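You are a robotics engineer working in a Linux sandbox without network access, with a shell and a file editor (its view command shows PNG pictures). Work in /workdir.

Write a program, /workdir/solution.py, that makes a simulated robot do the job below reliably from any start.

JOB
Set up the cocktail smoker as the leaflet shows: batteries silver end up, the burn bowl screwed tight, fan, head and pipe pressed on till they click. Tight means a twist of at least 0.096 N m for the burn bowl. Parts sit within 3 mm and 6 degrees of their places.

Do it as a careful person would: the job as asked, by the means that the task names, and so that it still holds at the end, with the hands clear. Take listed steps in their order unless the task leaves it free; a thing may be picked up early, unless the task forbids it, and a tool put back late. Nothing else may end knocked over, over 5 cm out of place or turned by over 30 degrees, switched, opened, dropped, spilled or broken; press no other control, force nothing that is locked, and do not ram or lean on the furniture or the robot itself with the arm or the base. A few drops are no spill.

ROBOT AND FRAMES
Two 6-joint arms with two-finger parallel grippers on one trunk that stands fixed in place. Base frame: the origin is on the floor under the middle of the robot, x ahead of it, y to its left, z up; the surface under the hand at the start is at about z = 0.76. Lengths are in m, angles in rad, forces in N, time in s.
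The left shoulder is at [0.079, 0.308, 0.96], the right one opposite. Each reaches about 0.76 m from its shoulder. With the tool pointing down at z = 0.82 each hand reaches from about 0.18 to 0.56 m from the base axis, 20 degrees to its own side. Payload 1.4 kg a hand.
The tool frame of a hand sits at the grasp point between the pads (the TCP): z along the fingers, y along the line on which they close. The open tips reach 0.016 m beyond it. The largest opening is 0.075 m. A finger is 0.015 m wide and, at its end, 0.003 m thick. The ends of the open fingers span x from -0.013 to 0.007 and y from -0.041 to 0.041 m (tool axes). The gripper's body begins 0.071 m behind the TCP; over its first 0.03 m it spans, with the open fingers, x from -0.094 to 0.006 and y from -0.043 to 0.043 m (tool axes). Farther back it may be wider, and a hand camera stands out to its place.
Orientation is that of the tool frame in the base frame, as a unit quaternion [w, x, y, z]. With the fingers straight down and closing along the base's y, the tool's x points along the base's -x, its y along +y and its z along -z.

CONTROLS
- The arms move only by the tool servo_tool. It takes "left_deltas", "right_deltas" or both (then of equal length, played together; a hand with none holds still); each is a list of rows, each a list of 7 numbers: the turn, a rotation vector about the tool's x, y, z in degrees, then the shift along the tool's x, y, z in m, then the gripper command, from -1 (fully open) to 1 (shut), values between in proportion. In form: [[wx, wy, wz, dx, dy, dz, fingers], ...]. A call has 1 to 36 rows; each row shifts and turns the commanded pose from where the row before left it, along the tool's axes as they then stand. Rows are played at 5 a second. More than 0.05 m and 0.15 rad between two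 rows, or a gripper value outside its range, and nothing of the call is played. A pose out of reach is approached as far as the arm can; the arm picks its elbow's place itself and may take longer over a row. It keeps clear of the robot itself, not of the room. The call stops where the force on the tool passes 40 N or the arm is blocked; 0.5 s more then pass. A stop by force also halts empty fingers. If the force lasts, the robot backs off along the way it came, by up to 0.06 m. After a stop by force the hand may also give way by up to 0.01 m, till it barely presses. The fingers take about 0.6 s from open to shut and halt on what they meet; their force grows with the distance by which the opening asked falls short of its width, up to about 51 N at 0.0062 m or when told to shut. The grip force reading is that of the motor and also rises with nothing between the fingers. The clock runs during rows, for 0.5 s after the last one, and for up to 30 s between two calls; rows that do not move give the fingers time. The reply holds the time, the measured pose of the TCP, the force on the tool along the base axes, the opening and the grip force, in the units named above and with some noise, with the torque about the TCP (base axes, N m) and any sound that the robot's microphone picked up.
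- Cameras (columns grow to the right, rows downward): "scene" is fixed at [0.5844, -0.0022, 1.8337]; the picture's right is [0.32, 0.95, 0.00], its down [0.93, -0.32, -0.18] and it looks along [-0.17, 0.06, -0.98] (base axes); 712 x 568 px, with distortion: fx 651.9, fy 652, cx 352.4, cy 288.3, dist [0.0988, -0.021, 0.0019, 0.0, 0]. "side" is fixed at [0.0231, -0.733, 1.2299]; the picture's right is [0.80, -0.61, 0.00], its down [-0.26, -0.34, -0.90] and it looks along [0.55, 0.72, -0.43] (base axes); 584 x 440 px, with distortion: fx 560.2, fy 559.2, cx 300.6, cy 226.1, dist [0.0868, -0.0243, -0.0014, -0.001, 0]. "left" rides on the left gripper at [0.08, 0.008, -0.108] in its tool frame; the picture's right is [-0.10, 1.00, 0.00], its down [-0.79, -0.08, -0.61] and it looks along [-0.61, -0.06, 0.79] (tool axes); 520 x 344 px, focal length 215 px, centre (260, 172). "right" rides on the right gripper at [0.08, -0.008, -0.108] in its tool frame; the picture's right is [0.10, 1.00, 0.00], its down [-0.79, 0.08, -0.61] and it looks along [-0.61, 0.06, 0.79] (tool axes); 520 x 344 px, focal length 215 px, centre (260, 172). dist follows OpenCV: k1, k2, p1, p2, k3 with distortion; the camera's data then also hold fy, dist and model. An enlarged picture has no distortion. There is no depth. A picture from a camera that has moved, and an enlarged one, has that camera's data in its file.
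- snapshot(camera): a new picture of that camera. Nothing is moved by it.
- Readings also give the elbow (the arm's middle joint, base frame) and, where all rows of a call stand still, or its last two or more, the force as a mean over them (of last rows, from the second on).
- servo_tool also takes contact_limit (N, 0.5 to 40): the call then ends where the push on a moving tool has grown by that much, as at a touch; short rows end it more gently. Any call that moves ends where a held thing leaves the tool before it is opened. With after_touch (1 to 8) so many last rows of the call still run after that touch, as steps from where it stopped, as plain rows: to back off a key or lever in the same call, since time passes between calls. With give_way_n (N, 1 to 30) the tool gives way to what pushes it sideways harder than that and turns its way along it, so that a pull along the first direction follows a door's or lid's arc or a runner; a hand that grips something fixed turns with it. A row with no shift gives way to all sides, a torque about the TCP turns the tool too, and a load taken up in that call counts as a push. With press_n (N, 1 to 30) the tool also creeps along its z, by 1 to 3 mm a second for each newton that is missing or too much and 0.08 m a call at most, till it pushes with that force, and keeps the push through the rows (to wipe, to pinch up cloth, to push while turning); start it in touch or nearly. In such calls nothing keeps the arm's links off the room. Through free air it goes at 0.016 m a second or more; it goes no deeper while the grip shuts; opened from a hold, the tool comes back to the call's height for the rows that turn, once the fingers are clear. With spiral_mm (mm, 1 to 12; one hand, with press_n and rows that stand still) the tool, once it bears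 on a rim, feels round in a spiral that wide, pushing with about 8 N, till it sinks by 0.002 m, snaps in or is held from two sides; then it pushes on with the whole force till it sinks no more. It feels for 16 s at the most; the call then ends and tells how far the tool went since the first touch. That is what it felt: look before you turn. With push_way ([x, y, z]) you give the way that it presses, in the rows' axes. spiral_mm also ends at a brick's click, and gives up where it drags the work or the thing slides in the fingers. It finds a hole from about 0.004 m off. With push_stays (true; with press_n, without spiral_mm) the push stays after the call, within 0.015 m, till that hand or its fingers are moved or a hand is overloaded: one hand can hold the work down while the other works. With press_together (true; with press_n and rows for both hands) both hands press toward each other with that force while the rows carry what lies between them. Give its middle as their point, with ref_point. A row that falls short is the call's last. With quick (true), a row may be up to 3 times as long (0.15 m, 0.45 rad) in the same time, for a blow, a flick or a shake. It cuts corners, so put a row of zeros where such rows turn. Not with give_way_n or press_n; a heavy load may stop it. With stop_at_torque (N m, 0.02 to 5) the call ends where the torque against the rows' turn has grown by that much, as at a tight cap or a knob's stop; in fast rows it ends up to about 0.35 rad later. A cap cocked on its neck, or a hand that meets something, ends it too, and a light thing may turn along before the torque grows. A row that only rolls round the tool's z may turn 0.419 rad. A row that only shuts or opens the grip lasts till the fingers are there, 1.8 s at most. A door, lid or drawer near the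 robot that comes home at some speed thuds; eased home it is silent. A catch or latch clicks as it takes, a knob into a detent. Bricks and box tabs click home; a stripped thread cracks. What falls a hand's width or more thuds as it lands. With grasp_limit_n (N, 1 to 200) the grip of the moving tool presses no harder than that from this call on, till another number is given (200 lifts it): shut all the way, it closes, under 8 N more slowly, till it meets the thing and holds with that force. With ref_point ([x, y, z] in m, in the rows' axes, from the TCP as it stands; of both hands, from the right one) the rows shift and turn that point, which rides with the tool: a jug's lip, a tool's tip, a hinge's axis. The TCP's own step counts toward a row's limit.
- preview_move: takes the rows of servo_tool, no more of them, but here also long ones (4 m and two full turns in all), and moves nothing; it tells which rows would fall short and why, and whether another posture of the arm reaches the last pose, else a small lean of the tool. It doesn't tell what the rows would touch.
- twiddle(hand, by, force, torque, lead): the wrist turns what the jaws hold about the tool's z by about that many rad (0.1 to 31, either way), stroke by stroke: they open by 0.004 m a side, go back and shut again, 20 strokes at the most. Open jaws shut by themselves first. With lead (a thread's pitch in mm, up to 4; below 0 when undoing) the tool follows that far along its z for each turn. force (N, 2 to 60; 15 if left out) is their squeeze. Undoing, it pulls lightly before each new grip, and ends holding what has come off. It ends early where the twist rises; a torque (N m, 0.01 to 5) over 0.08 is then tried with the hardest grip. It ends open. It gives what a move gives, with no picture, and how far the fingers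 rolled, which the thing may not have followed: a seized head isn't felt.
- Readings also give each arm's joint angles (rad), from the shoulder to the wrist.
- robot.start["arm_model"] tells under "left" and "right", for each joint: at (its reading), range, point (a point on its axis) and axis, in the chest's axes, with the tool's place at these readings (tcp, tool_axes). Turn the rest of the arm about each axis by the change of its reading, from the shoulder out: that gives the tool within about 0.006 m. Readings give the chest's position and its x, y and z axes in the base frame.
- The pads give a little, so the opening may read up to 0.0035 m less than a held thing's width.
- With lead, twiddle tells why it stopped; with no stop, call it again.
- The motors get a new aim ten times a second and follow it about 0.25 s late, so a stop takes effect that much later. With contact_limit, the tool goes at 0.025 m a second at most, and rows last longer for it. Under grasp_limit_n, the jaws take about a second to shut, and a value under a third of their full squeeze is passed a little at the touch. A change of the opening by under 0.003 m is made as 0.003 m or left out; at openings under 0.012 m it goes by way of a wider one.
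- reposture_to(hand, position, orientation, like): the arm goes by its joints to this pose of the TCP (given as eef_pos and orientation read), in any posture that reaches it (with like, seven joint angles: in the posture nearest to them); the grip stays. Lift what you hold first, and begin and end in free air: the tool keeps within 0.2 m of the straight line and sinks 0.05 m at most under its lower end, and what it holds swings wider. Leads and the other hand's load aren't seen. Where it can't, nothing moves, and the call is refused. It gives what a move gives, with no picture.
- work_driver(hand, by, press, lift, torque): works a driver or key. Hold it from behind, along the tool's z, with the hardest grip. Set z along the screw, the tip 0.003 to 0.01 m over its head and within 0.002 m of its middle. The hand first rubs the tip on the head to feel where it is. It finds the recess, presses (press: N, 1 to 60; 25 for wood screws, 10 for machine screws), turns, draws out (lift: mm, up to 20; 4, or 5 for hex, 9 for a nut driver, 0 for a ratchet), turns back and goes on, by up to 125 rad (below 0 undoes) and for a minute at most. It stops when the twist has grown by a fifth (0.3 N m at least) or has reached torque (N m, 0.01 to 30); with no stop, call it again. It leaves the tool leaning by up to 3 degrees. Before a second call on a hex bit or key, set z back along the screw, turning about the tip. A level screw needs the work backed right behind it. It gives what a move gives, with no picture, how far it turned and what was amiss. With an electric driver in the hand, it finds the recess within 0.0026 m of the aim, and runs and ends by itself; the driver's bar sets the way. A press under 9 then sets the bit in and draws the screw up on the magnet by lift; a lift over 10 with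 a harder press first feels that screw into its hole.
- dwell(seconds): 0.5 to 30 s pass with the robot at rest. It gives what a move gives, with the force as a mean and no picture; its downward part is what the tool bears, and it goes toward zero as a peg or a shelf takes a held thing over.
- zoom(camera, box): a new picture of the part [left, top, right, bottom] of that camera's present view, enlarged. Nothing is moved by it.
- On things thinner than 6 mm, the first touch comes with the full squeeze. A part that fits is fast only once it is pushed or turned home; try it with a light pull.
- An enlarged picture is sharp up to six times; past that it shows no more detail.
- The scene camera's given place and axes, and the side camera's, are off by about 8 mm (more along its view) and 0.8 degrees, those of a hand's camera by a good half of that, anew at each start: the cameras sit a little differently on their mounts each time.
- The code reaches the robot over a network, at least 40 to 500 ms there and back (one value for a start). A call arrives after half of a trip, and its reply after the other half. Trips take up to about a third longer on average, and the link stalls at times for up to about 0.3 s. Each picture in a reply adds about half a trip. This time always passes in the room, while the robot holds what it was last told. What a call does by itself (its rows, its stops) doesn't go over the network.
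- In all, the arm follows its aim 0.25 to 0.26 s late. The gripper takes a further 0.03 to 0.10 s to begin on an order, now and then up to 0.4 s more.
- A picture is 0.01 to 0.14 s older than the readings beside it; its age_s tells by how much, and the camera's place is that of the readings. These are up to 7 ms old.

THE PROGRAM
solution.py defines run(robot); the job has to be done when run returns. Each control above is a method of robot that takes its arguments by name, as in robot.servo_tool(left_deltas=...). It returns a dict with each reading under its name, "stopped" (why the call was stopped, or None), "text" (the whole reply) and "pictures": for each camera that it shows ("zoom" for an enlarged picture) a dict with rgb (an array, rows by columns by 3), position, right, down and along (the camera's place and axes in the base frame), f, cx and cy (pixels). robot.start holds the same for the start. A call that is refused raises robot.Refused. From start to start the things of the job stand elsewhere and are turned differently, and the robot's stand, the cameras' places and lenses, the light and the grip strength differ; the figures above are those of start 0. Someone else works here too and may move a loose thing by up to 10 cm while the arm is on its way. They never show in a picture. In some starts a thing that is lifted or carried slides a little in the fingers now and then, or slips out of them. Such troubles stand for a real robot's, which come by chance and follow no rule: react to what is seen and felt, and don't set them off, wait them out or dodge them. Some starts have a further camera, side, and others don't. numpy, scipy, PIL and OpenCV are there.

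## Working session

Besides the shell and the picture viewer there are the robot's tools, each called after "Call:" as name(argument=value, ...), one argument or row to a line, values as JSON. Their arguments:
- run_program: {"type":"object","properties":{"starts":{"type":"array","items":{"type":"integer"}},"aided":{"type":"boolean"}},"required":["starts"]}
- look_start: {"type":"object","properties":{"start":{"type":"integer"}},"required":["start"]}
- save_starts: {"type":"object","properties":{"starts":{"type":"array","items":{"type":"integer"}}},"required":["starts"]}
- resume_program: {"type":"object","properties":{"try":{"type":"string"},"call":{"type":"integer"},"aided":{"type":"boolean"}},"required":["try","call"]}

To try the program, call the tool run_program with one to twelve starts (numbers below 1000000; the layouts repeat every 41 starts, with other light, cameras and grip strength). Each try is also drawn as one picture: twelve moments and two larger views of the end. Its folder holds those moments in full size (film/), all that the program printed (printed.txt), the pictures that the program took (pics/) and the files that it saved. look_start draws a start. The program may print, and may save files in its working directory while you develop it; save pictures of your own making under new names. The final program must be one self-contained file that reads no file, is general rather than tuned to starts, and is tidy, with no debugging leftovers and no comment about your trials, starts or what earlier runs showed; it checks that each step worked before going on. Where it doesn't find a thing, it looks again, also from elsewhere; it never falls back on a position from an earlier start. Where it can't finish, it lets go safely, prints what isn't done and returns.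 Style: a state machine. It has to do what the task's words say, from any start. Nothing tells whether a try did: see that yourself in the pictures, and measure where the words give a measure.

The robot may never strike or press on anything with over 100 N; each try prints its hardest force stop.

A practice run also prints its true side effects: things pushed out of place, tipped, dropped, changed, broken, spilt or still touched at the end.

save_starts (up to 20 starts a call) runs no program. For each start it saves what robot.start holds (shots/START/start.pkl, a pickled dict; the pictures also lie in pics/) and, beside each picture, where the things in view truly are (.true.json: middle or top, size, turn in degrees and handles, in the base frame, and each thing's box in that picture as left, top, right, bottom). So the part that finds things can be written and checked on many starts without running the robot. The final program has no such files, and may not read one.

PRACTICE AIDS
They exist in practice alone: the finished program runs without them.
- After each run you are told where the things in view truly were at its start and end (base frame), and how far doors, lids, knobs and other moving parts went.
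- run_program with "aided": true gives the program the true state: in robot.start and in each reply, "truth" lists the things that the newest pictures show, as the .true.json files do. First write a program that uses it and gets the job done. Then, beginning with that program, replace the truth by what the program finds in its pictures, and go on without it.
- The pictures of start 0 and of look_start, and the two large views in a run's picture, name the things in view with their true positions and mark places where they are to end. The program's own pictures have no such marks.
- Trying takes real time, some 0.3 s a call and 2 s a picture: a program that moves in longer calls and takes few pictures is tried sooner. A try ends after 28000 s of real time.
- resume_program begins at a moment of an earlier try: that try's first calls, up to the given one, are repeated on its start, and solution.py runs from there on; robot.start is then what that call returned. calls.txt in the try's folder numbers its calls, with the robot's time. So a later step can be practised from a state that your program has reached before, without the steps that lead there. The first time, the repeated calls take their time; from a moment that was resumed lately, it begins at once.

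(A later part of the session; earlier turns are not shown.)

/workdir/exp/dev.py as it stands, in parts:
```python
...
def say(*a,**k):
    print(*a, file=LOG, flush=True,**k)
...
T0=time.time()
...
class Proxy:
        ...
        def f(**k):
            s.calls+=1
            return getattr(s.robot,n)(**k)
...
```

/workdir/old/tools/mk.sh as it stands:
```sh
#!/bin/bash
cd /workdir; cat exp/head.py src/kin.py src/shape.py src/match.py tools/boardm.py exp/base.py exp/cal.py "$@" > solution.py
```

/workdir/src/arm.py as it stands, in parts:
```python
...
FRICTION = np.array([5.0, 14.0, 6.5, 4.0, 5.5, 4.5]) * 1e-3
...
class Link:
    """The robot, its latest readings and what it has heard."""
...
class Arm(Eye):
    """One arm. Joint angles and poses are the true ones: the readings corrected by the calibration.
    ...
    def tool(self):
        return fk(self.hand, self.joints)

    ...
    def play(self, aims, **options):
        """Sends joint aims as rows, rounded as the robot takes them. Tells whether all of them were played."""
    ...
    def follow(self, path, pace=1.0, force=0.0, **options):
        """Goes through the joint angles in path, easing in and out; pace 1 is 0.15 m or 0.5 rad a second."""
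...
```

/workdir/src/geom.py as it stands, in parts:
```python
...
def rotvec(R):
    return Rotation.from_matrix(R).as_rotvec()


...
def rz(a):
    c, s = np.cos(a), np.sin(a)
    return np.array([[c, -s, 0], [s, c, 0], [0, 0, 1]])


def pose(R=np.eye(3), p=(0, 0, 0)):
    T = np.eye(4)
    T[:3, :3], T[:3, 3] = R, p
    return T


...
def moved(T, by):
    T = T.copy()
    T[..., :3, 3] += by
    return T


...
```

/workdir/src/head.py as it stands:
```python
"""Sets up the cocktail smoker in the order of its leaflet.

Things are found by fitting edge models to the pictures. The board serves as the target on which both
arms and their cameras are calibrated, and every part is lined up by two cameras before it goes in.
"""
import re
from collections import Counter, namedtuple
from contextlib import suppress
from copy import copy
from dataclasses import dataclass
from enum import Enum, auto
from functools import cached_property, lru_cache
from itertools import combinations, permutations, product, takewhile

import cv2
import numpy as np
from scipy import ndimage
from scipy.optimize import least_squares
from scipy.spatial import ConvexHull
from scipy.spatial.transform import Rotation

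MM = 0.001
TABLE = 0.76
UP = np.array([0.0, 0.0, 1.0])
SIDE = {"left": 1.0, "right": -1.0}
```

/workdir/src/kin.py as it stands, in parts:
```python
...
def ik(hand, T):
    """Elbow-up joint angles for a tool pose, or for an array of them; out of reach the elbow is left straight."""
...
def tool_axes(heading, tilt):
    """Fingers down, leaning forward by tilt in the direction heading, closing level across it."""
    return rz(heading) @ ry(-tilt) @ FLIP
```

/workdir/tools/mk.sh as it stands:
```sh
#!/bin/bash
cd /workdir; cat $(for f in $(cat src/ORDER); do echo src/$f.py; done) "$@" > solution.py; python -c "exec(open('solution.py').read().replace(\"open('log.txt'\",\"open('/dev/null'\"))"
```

```bash
cd /workdir && cat > exp/e7.py <<'E'

def run(robot):
    L=Link(Proxy(robot));h='right';a=Arm(L,h);rng=np.random.default_rng(1)
    P=np.array([.53,-.06,.98]);T0=pose(tool_axes(.5,.6),P);q0=ik(h,T0)
    a.follow(np.linspace(a.joints,q0,20))
    way=np.array([1,1,1,-1,-1,-1]);back=way*(2*FRICTION+.006)
    def err(T): return np.r_[(a.joints-ik(h,T))*1e3,rz(.5).T@(a.tool[:3,3]-T[:3,3])*1e3,rotvec(T[:3,:3].T@a.tool[:3,:3])*1e3]
    def rep(tag,f,n=9):
        say(tag);E=[]
        for k in range(n):
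            T=moved(T0,rng.normal(size=3)*.001);f(T);E.append(err(T));say('   ',np.round(E[-1],1))
        say('  sd',np.round(np.std(E,0),1),'\n  mean',np.round(np.mean(E,0),1))
    prof=lambda ps:lambda T:a.play([ik(h,T)+way*FRICTION-back*p for p in ps])
    rep('now',prof((1,1,.4,.15,0,0)))
    rep('slow',prof((1,1,.7,.5,.4,.3,.22,.15,.1,.06,.03,0,0)))
    rep('wide slow',prof((1.7,1.7,1.2,.8,.6,.4,.3,.2,.1,.05,0,0)))
    say('steps')
    T=T0;prof((1,1,.4,.15,0,0))(T)
    for k in range(25):
        T=moved(T,-.001*UP);a.play([ik(h,T)+way*FRICTION]);say('   ',np.round(err(T),1))
    say('still')
    for k in range(8):
        a.play([ik(h,T)+way*FRICTION]*5);say('   ',np.round(err(T),1))
E
tools/mk.sh exp/dev.py exp/e7.py
```

```text
(no output)
```

Call:
run_program(
  starts=[9],
)

```text
start 9: the program ran to its end; ended at 122 s after 62 calls; force stops 0; side effects: none; picture: runs/030_start9/film.png
truly, at the start (base frame, m): battery middle [0.57, -0.206, 0.799], turned -110.0 degrees; battery middle [0.553, -0.255, 0.799], turned -110.0 degrees; oak pellet middle [0.535, -0.304, 0.789], turned -110.0 degrees; rocks glass middle [0.469, 0.262, 0.792], turned -103.0 degrees; ice ball middle [0.472, 0.405, 0.783], turned -60.0 degrees; smoke dome middle [0.624, 0.361, 0.825], turned -103.0 degrees; fan wheel middle [0.493, -0.117, 0.767], turned -100.0 degrees; smoker head middle [0.43, -0.214, 0.782], turned -114.0 degrees; burn bowl middle [0.45, -0.308, 0.773], turned -104.0 degrees; smoke pipe middle [0.698, -0.267, 0.815], turned 102.0 degrees; parts holder middle [0.553, -0.255, 0.774], turned -110.0 degrees; smoker board middle [0.536, 0.07, 0.806], turned -89.0 degrees; parts holder middle [0.698, -0.267, 0.791], turned -78.0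 degrees
truly, at the end (base frame, m): battery middle [0.57, -0.206, 0.799], turned -110.0 degrees; battery middle [0.553, -0.255, 0.799], turned -110.0 degrees; oak pellet middle [0.535, -0.304, 0.789], turned -110.0 degrees; rocks glass middle [0.469, 0.262, 0.792], turned -103.0 degrees; ice ball middle [0.472, 0.405, 0.783], turned -60.0 degrees; smoke dome middle [0.624, 0.361, 0.825], turned -103.0 degrees; fan wheel middle [0.493, -0.117, 0.767], turned -100.0 degrees; smoker head middle [0.43, -0.214, 0.782], turned -114.0 degrees; burn bowl middle [0.45, -0.308, 0.773], turned -104.0 degrees; smoke pipe middle [0.698, -0.267, 0.815], turned 102.0 degrees; smoker board middle [0.536, 0.07, 0.806], turned -89.0 degrees; leaflet middle [0.709, 0.06, 0.905], turned -90.0 degrees; parts holder middle [0.553, -0.255, 0.774], turned -110.0 degrees; parts holder middle [0.698, -0.267, 0.791], turned -78.0 degrees
```

```bash
cd /workdir && cat runs/030_start9/log.txt
```

```text
now
    [ 1.7 -0.8 10.3 -8.5  0.7  0.4 -0.1  0.8 -2.3 -0.3  1.  -1. ]
    [-0.   8.1 -6.3  2.5 -3.  -0.3  0.8  0.5 -2.1 -3.1  4.2 -0.2]
    [  0.4   0.5  20.7 -10.4  -2.    0.3  -1.7   0.6  -6.5  -2.5  10.8   0.2]
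    [ 0.8  6.9  1.7  4.7 -2.   1.2 -1.2  0.9 -4.5 -2.8 13.2  0.8]
    [ 0.6  8.5  4.  -6.  -2.3  2.7  0.7  0.8 -5.1 -2.8  6.5  2.3]
    [  1.9  10.1 -10.1   4.3  -1.9   1.3   1.2   1.4  -2.   -3.1   4.2  -0.2]
    [ 1.2 11.7  3.1 -3.9 -1.5  1.   0.5  0.9 -6.6 -2.5 10.8  0.2]
    [ 1.2 -0.2 18.1 -9.2 -3.6 -0.4 -1.4  1.2 -5.3 -4.4  8.6 -1.3]
    [ 2.3  7.   5.8 -4.  -2.9  0.5 -0.1  1.7 -5.1 -4.4  8.6 -1.3]
  sd [0.7 4.4 9.5 5.5 1.2 0.9 1.  0.4 1.7 1.2 3.7 1.1] 
  mean [ 1.1  5.7  5.3 -3.4 -2.   0.7 -0.1  1.  -4.4 -2.9  7.5 -0.1]
slow
    [-0.  -1.4  3.9 -2.6 -3.4  2.  -0.2  0.7 -0.4 -3.4 -0.1  2. ]
    [ 0.  -0.2  8.7 -4.  -3.5 -2.1 -0.8  0.5 -2.5 -3.6  4.3 -2. ]
    [-0.4  6.   2.6  2.1 -1.9  1.5 -0.9  0.2 -4.2 -1.9 10.7  2. ]
    [ 0.9 -0.4  9.9 -6.8  0.4  1.7 -0.4  0.5 -2.6 -0.2  2.7  1. ]
    [ 1.   4.2  1.8 -0.3 -4.7  1.3 -0.2  1.4 -2.7 -5.4  5.6  0.5]
    [ 0.9  3.7  3.7 -0.7 -1.6 -1.9 -0.5  0.7 -3.1 -2.3  6.7 -2.5]
    [ 1.   1.8 12.9 -8.4 -3.4 -1.2 -0.6  1.1 -4.6 -4.1  6.2 -1.9]
    [-0.8  1.8  3.3 -2.7 -3.  -1.1  0.   0.  -1.8 -2.6  2.4 -0.3]
    [ 0.5  1.9 11.  -1.9 -2.5 -1.5 -1.7  0.7 -4.6 -3.1 10.9 -1.7]
  sd [0.6 2.3 3.9 3.1 1.4 1.6 0.5 0.4 1.3 1.4 3.5 1.7] 
  mean [ 0.3  1.9  6.4 -2.8 -2.6 -0.1 -0.6  0.6 -2.9 -2.9  5.5 -0.3]
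wide slow
    [-0.2  7.4  2.1  1.6 -2.8 -2.1 -0.6  0.3 -4.6 -3.1 10.9 -1.7]
    [-0.3  1.1  7.6 -5.1 -3.8  3.8 -0.3  0.7 -2.7 -3.8  3.4  4.1]
    [  1.8  -8.4  19.6 -13.   -1.4  -1.4  -1.    1.2  -1.3  -2.4  -1.8  -2.9]
    [ 0.3 -3.6 12.3 -4.4 -2.8  0.  -1.4  0.7 -2.  -3.1  4.2 -0.2]
    [ 0.8  3.1  9.6 -3.9 -0.8  2.3 -0.9  0.7 -4.6 -1.4  8.8  1.9]
    [-1.1  7.2  6.2  1.2 -4.8  2.2 -1.3  0.4 -5.9 -4.6 14.5  3.4]
    [ 2.4  4.5  5.6  1.1 -0.2  4.3 -1.2  1.5 -4.4 -1.8 11.2  2.5]
    [-1.3  3.9  0.5  1.8 -5.2  1.7 -0.4  0.3 -2.3 -4.7  6.   2.9]
    [-0.5  9.3 -0.1  1.3 -4.4  0.1 -0.1  0.4 -4.8 -4.3 10.3  0.7]
  sd [1.2 5.3 5.9 4.7 1.7 2.1 0.5 0.4 1.5 1.1 4.7 2.2] 
  mean [ 0.2  2.7  7.  -2.2 -2.9  1.2 -0.8  0.7 -3.6 -3.2  7.5  1.2]
steps
    [-0.7  6.5 -3.4  3.3 -5.5  0.3  0.1  0.5 -2.4 -5.2  6.1  1. ]
    [-0.1  6.2  2.3  2.  -4.2  0.4 -0.8  0.7 -4.1 -4.3 10.3  0.7]
    [-0.1  6.7 -2.2  6.  -4.2  0.4 -0.8  0.7 -3.2 -4.3 10.3  0.7]
    [-0.7  6.6 -3.6  5.1 -5.9  0.4 -0.3  0.6 -2.6 -5.7  8.   1.2]
    [-0.6  6.1 -3.1  2.7 -5.6 -0.   0.1  0.6 -2.3 -5.4  5.6  0.5]
    [-0.3  8.  -4.3  4.4 -5.7  0.7 -0.   0.8 -3.  -5.7  8.   1.2]
    [ 0.5  7.4 -1.9  0.4 -5.5 -1.   0.4  1.1 -3.1 -6.   5.7 -1.3]
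    [ 0.2  9.2 -2.5  2.  -4.1 -1.3  0.2  0.7 -4.  -4.4  8.6 -1.3]
    [ 0.2  9.7 -7.2  6.3 -4.1 -1.3  0.2  0.7 -3.  -4.4  8.6 -1.3]
    [  1.3  11.2 -11.3   8.8  -3.5  -0.4   0.4   1.2  -2.6  -4.4   8.6  -1.3]
    [  1.2  12.1 -16.7  13.3  -3.5  -0.4   0.5   1.2  -1.6  -4.4   8.6  -1.3]
    [ 0.5 11.1 -9.3  8.3 -6.2 -0.3  0.1  1.3 -3.2 -6.8 10.  -0.5]
    [ 1.  12.6 -5.1  5.1 -5.1 -2.3  0.   1.3 -5.1 -6.  12.5 -2.8]
    [ 0.4 12.1 -1.  -0.7 -6.8 -2.3  0.4  1.2 -5.7 -7.3 10.1 -2.4]
    [ 1.8 15.1 -4.4  3.7 -5.  -1.4  0.2  1.7 -6.5 -6.4 14.3 -2.7]
    [ 0.7 15.  -4.9  4.5 -5.6 -2.4  0.1  1.2 -6.3 -6.4 14.3 -2.7]
    [ 0.7 15.2 -9.4  8.6 -5.6 -2.4  0.1  1.2 -5.3 -6.4 14.3 -2.7]
    [ 0.4 13.9  6.3 -1.4 -6.5 -2.  -1.   1.2 -9.1 -7.2 18.6 -1.9]
    [ 0.6 14.3  2.4  0.2 -6.  -1.9 -0.6  1.2 -8.1 -6.7 16.7 -2.1]
    [ 1.1 14.4 -1.2  1.3 -5.4 -2.1 -0.   1.4 -7.  -6.4 14.3 -2.7]
    [ 0.8 15.8  1.7  1.3 -6.3 -1.6 -0.7  1.4 -8.7 -7.2 18.6 -1.9]
    [ 1.1 15.2 -1.5  3.2 -5.7 -1.5 -0.4  1.5 -7.5 -6.7 16.7 -2.1]
    [ 0.6 15.6  4.6 -3.3 -6.  -1.9 -0.4  1.2 -9.2 -6.7 16.7 -2.1]
    [ 1.2 15.9  0.5  0.5 -5.6 -1.4 -0.3  1.5 -8.3 -6.7 16.7 -2.1]
    [ 1.9 16.7 -2.1  1.8 -5.4 -1.3 -0.   1.8 -7.9 -6.9 16.2 -2.5]
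still
    [ 1.5 17.4 -0.6  1.9 -5.9 -1.1 -0.4  1.7 -8.8 -7.2 18.6 -1.9]
    [ 1.5 17.4 -0.6  1.9 -5.9 -1.1 -0.4  1.7 -8.8 -7.2 18.6 -1.9]
    [ 1.5 17.4 -0.6  1.9 -5.9 -1.1 -0.4  1.7 -8.8 -7.2 18.6 -1.9]
    [ 1.5 17.4 -0.6  1.9 -5.9 -1.1 -0.4  1.7 -8.8 -7.2 18.6 -1.9]
    [ 1.5 17.4 -0.6  1.9 -5.9 -1.1 -0.4  1.7 -8.8 -7.2 18.6 -1.9]
    [ 1.5 17.4 -0.6  1.9 -5.9 -1.1 -0.4  1.7 -8.8 -7.2 18.6 -1.9]
    [ 1.5 17.4 -0.6  1.9 -5.9 -1.1 -0.4  1.7 -8.8 -7.2 18.6 -1.9]
    [ 1.5 17.4 -0.6  1.9 -5.9 -1.1 -0.4  1.7 -8.8 -7.2 18.6 -1.9]
```

```bash
cd /workdir && cat tmp/ld.py; ls runs/029_start9/pics | wc -l; ls runs/029_start9/pics | sed -n '1,8p'; grep -n -A22 "== align \['pellet" runs/029_start9/log.txt | cut -c1-200; ls runs/029_start9/ck_6[5-9]*
```

```text
exec(open('/workdir/tools/env.py').read())
import base64,zlib
exec(open('/workdir/exp/dev.py').read().replace("open('log.txt', 'w')","open('/dev/null','w')").replace("def say(*a,**k):\n    print(*a, file=LOG, flush=True,**k)","def say(*a,**k): print(*a,**k)").replace("def true_poses","def true_poses_"))
class Rb0:
    Refused=KeyError
def job_at(run,call):
    global RESUME
    RESUME=base64.b64encode(zlib.compress(open(f'/workdir/runs/{run}/ck_{call}.pkl','rb').read()))
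    return resumed(Rb0())[0]
def put(j,a,T):
    T=fk(a.hand,ik(a.hand,T)-a.offsets)
    x,y,z,w=Rotation.from_matrix(T[:3,:3]).as_quat();j.link.readings[a.hand+'_orientation']=[w,x,y,z];j.link.readings[a.hand+'_eef_pos']=T[:3,3]
1164
000_left.json
000_left.png
000_right.json
000_right.png
000_scene.json
000_scene.png
000_side.json
000_side.png
391:== align ['pellet'] t 1141.8 real 1819 call 682
392-  board left 0.012 0.43 66 [1.4 2.0 0.4 deg | 20.2 2.7 3.8 mm] sd [4.77 3.81 5.42]
393-  board left 0.11 0.35 303 [20.0 -24.6 -9.7 deg | 94.7 76.2 68.5 mm] sd [0.11 0.22 0.23]
394-  set board [534.94  61.34 757.41] -90.5
395-  locate pellet 0.88 47 moved [1.5 1.0 1.0 deg | 1.5 6.8 -6.8 mm] goal [-0.7 2.3 150.8 deg | -7.4 -0.5 27.4 mm] 1
396-  settle True [-1.19  0.76 -1.16]
397-  board left 0.012 0.49 69 [-1.4 -1.0 -0.9 deg | 26.6 1.4 2.7 mm] sd [5.58 5.17 6.73]
398-  board left 0.11 0.30 403 [20.9 -23.5 -14.2 deg | 111.0 60.3 55.2 mm] sd [0.16 0.19 0.27]
399-  locate pellet 0.85 47 moved [0.0 -0.2 -0.1 deg | -0.6 -0.4 0.1 mm] goal [0.3 0.4 150.3 deg | -0.1 -1.2 20.0 mm] 1
400-  settle True [-0.38 -1.24 -0.11]
401-  board left 0.012 0.41 69 [-0.7 -0.1 -0.5 deg | 25.9 1.3 4.6 mm] sd [3.69 2.6  4.52]
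402-  board left 0.11 0.31 355 [21.2 -24.6 -16.6 deg | 115.3 64.3 55.5 mm] sd [0.15 0.17 0.28]
403-  locate pellet 0.84 48 moved [0.5 -0.5 -0.0 deg | 0.4 0.4 -0.3 mm] goal [0.7 0.2 150.2 deg | 0.7 -0.5 20.6 mm] 1
404-== insert ['pellet'] t 1165.8 real 1873 call 716
405-    play [1.2 -0.1 150.5 deg | -0.7 -0.2 8.5 mm] F [ 3.25 -1.24  1.3 ] M [0.01, -0.02, -0.02] w 14.0
406-    play [0.6 -0.4 151.1 deg | -3.0 1.5 0.9 mm] F [ 1.1 -0.1  0.6] M [0.01, 0.01, -0.01] w 14.0
407-== press ['pellet'] t 1173.9 real 1883 call 718
408-    play [0.3 -0.1 151.0 deg | -2.2 1.1 -3.5 mm] F [-2.14  1.73  2.67] M [-0.01, -0.06, -0.01] w 14.0
409-    play [0.1 -0.4 151.0 deg | -2.2 2.8 -2.6 mm] F [-3.9  2.1 -0.7] M [0.0, -0.08, 0.05] w 14.0
410-    play [0.1 -0.4 150.7 deg | -0.2 1.2 -0.0 mm] F [ 1.5 -1.6 -0.1] M [-0.01, -0.01, 0.02] w 14.0
411-== release ['pellet'] t 1179.1 real 1891 call 721
412-  grip (23.1,) 23.0 0.0
413-== check ['pellet'] t 1182.5 real 1894 call 723
runs/029_start9/ck_656.pkl
runs/029_start9/ck_667.pkl
runs/029_start9/ck_680.pkl
```

```bash
cd /workdir && wc -l src/*.py && cat src/ORDER && cat src/head.py src/geom.py src/arm.py
```

```text
  196 src/arm.py
   97 src/geom.py
   25 src/head.py
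  572 src/job.py
   65 src/kin.py
  188 src/match.py
  171 src/plan.py
  110 src/room.py
  206 src/shape.py
  235 src/sight.py
  242 src/things.py
 2107 total
head geom kin shape things match arm room sight plan job
"""Sets up the cocktail smoker in the order of its leaflet.

Things are found by fitting edge models to the pictures. The board serves as the target on which both
arms and their cameras are calibrated, and every part is lined up by two cameras before it goes in.
"""
import re
from collections import Counter, namedtuple
from contextlib import suppress
from copy import copy
from dataclasses import dataclass
from enum import Enum, auto
from functools import cached_property, lru_cache
from itertools import combinations, permutations, product, takewhile

import cv2
import numpy as np
from scipy import ndimage
from scipy.optimize import least_squares
from scipy.spatial import ConvexHull
from scipy.spatial.transform import Rotation

MM = 0.001
TABLE = 0.76
UP = np.array([0.0, 0.0, 1.0])
SIDE = {"left": 1.0, "right": -1.0}


# ---------------------------------------------------------------- poses

def unit(v):
    v = np.asarray(v, float)
    return v / np.maximum(np.linalg.norm(v, axis=-1, keepdims=True), 1e-12)


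def dots(a, b):
    return (a * b).sum(-1)


def rot(v):
    return Rotation.from_rotvec(v).as_matrix()


def rotvec(R):
    return Rotation.from_matrix(R).as_rotvec()


def rx(a):
    c, s = np.cos(a), np.sin(a)
    return np.array([[1, 0, 0], [0, c, -s], [0, s, c]])


def ry(a):
    c, s = np.cos(a), np.sin(a)
    return np.array([[c, 0, s], [0, 1, 0], [-s, 0, c]])


def rz(a):
    c, s = np.cos(a), np.sin(a)
    return np.array([[c, -s, 0], [s, c, 0], [0, 0, 1]])


def pose(R=np.eye(3), p=(0, 0, 0)):
    T = np.eye(4)
    T[:3, :3], T[:3, 3] = R, p
    return T


def shift(x, y, z):
    """Pose from a shift in millimetres."""
    return pose(p=np.array([x, y, z]) * MM)


def inv(T):
    return pose(T[:3, :3].T, -T[:3, :3].T @ T[:3, 3])


def apply(T, p):
    return np.asarray(p) @ T[:3, :3].T + T[:3, 3]


def moved(T, by):
    T = T.copy()
    T[..., :3, 3] += by
    return T


def turned(T, R, about):
    return pose(R, about - R @ about) @ T


def between(A, B, part):
    turn = rotvec(B[:3, :3] @ A[:3, :3].T)
    return pose(rot(turn * part) @ A[:3, :3], A[:3, 3] + (B[:3, 3] - A[:3, 3]) * part)


def gap(A, B):
    """Distance and angle between two poses."""
    return np.linalg.norm(A[:3, 3] - B[:3, 3]), np.linalg.norm(rotvec(A[:3, :3].T @ B[:3, :3]))


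def yaw_of(T):
    return np.arctan2(T[1, 0] - T[0, 1], T[0, 0] + T[1, 1])


def twist(x):
    """Pose from a turn (first three) and a shift (last three)."""
    return pose(rot(x[:3]), x[3:])


def untwist(T):
    return np.r_[rotvec(T[:3, :3]), T[:3, 3]]


def adjoint(T):
    """Takes a twist in the axes of T to the axes in which T is given."""
    R = T[:3, :3]
    return np.block([[R, np.zeros((3, 3))], [np.cross(T[:3, 3], R.T).T, R]])


def spread(turn, slide):
    """Covariance of a twist from deviations in degrees and millimetres."""
    return np.diag(np.r_[np.radians(np.broadcast_to(turn, 3)), np.broadcast_to(slide, 3) * MM] ** 2)


# ---------------------------------------------------------------- one arm

STIFFNESS = np.array([80.0, 80.0, 80.0, 14.0, 10.0, 10.0])
FRICTION = np.array([5.0, 14.0, 6.5, 4.0, 5.5, 4.5]) * 1e-3
OPEN = 75.0
PAD, TIP = np.array([[-2, 0, 8], [5.5, 0, 16]]) * MM


class Slipped(Exception):
    """A held part has left the fingers."""


class Blocked(Exception):
    """An arm has met something on its way."""


class Link:
    """The robot, its latest readings and what it has heard."""

    def __init__(self, robot):
        self.robot, self.readings, self.heard = robot, robot.start, ""


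class Eye:
    """One of the robot's cameras."""

    def __init__(self, link, name):
        self.link, self.name = link, name
        picture = link.robot.start["pictures"][name]
        self.mount, self.frame = camera_pose(picture), np.array(picture["rgb"].shape[1::-1])
        self.f, self.centre = picture["f"], np.array([picture["cx"], picture["cy"]])

    @property
    def camera(self):
        return self.mount

    def picture(self, box=None):
        if box is None:
            return self.link.robot.snapshot(camera=self.name)["pictures"][self.name]
        return self.link.robot.zoom(camera=self.name, box=[float(v) for v in box])["pictures"]["zoom"]


class Arm(Eye):
    """One arm. Joint angles and poses are the true ones: the readings corrected by the calibration.

    A joint comes to rest short of its aim by its friction, and off it by its sag; aims allow for both.
    """

    def __init__(self, link, hand):
        super().__init__(link, hand)
        self.hand = hand
        self.command, self.aimed, self.opening = self.read_pose(), ik(hand, self.read_pose()), OPEN
        self.offsets, self.sag, self.bare, self.way = np.zeros((4, 6))
        self.mount = self.given_mount = inv(self.read_pose()) @ self.mount
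        self.load, self.hold, self.adrift = None, np.eye(4), False

    def read(self, name):
        return self.link.readings[f"{self.hand}_{name}"]

    def read_pose(self):
        w, x, y, z = self.read("orientation")
        return pose(Rotation.from_quat([x, y, z, w]).as_matrix(), self.read("eef_pos"))

    @property
    def joints(self):
        return ik(self.hand, self.read_pose()) + self.offsets

    @property
    def tool(self):
        return fk(self.hand, self.joints)

    @property
    def camera(self):
        return self.tool @ self.mount

    @property
    def width(self):
        return self.read("grip_width") / MM

    def slack(self, q):
        """How far the joints are from their nearest limit, in rad; 0.08 m of reach to spare count as one."""
        read = q - self.offsets
        spare = (UPPER + FORE) * (1 - np.cos(np.maximum(np.minimum(q, read)[..., 2] - FORE_BEND, 0) / 2))
        return np.minimum(np.minimum(read - Q_MIN, Q_MAX - read).min(-1), spare / 0.08)

    def aim(self, q, push=None, point=PAD):
        """The aim at which the joints rest at q while a point of the tool exerts the force push."""
        aim = q - self.offsets + self.sag + self.way * FRICTION
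        if push is not None:
            lever = fk(self.hand, q)[:3, :3] @ point
            aim = aim + jacobian(self.hand, q).T @ np.r_[push, np.cross(lever, push)] / STIFFNESS
        return aim

    def play(self, aims, **options):
        """Sends joint aims as rows, rounded as the robot takes them. Tells whether all of them were played."""
        commands, rows = [self.command], []
        for aim in aims:
            start, end = commands[-1], fk(self.hand, np.clip(aim, Q_MIN + 0.02, Q_MAX - 0.01))
            far, turn = gap(start, end)
            count = int(max(far / 0.045, turn / 0.14)) + 1
            for k in range(count):
                step = untwist(inv(commands[-1]) @ between(start, end, (k + 1) / count))
                turn, slide = np.round(np.degrees(step[:3]), 2), np.round(step[3:], 4)
                rows.append([*turn.tolist(), *slide.tolist(), float(1 - 2 * self.opening / OPEN)])
                commands.append(commands[-1] @ pose(rot(np.radians(turn)), slide))
        for first in range(0, len(rows), 36):
            reply = self.link.robot.servo_tool(**{self.hand + "_deltas": rows[first:first + 36]}, **options)
            self.link.readings = reply
            self.link.heard += " ".join(line for line in reply["text"].splitlines() if line.startswith("heard"))
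            short = re.search(r"out of reach.*?row (\d+)", reply["text"])
            if reply["stopped"] or short:
                self.command, self.way, self.adrift = self.read_pose(), np.zeros(6), not reply["stopped"]
                if self.adrift and gap(*commands[first + int(short[1]) - 1:][:2])[0] < 0.008:
                    self.command = commands[first + int(short[1]) - 1]
                self.aimed = ik(self.hand, self.command)
                if self.load and "left the tool" in (reply["stopped"] or ""):
                    raise Slipped
                return False
        self.command, self.aimed = commands[-1], aims[-1]
        return True

    def anchor(self):
        """A row that fell short leaves the commanded pose unsure; after a free move it follows from the readings."""
        if self.adrift:
            self.aimed, self.adrift = self.aim(self.joints), False
            self.command = fk(self.hand, self.aimed)

    def follow(self, path, pace=1.0, force=0.0, **options):
        """Goes through the joint angles in path, easing in and out; pace 1 is 0.15 m or 0.5 rad a second."""
        path = np.array(path)
        tools = [fk(self.hand, q) for q in path]
        steps = [max(gap(a, b)[0] / 0.03, gap(a, b)[1] / 0.1, 1e-6) / pace for a, b in zip(tools, tools[1:])]
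        length = np.r_[0, np.cumsum(steps)]
        count = int(length[-1]) + 3
        done = np.cumsum(np.minimum(np.minimum(np.arange(count) + 1, count - np.arange(count)), 2.5))
        points = np.array([np.interp(np.r_[0, done] / done[-1] * length[-1], length, joint) for joint in path.T]).T
        aims, turning = [], points[0].copy()
        for q in points[1:]:
            goes = np.abs(q - turning) > 0.001
            self.way = np.where(goes, np.sign(q - turning), self.way)
            turning = np.where(goes, q, turning)
            aims.append(self.aim(q, -force * UP))
        return self.play(aims + aims[-1:], **options)

    def line(self, start, end):
        far, turn = gap(start, end)
        return [ik(self.hand, between(start, end, part)) for part in np.linspace(0, 1, int(max(far / 0.01, turn / 0.05)) + 2)]

    def glide(self, T, pace=1.0, **options):
        """Takes the tool to T in a straight line."""
        return self.follow(self.line(self.tool, T), pace, **options)

    def settle(self, T, point, within):
        """Brings a point of the tool to where T puts it, with every joint's friction taken up for going on down."""
        goal, sag = ik(self.hand, T), self.sag
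        trend = ik(self.hand, moved(T, -0.01 * UP)) - goal
        self.way = np.where(np.abs(trend) > 0.002, np.sign(trend), np.where(self.way == 0, 1, self.way))
        back = self.way * (2 * FRICTION + 0.006)
        for _ in range(3):
            self.play([self.aim(goal) - back * part for part in (1, 1, 0.4, 0.15, 0, 0)])
            miss = np.linalg.norm((apply(T, point) - apply(self.tool, point)) * [1, 1, 0.6])
            self.sag = self.sag + np.clip(goal - self.joints, -0.012, 0.012) * np.clip(miss / 0.004, 0.4, 0.9)
            if miss < within:
                break
        if miss > 0.003:
            self.sag = sag
        return miss <= 0.003

    def lower(self, by, speed, force=0.0):
        """Goes straight down from where it is, at speed in m a second, and ends bearing down with force."""
        start, aim = self.tool, self.aimed - self.aim(self.joints)
        depths = np.linspace(0, by, int(by / speed / 0.2) + 2)[1:]
        steps = [(ik(self.hand, moved(start, -depth * UP)), 0.0) for depth in depths]
        steps += [(steps[-1][0], force * part) for part in (0.5, 1, 1, 1)]
        return self.play([aim + self.aim(q, -load * UP) for q, load in steps])

    def weigh(self, T):
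        """Allows for the weight of a load that has just been lifted to T."""
        if T[2, 3] - self.tool[2, 3] > 0.003:
            self.sag = self.sag + 0.8 * np.clip(ik(self.hand, T) - self.joints, -0.04, 0.04) * [0, 1, 1, 1, 1, 0]

    def unload(self):
        """Takes the load to be borne elsewhere, and aims at where the arm is, so that it won't spring when it lets go."""
        self.load, self.sag, self.way = None, self.bare, np.zeros(6)
        self.aimed = self.aim(self.joints)

    def lean(self, T, point, pushes):
        """Keeps the tool at T while a point of it exerts each of these forces in turn."""
        return self.play([self.aim(ik(self.hand, T), push, point) for push in pushes])

    def grip(self, opening, force=200.0):
        """Sets the fingers' opening in millimetres, with no more squeeze than force."""
        self.opening = float(np.clip(opening, 0, OPEN))
        return self.play([self.aimed] * 3, grasp_limit_n=float(force))
```

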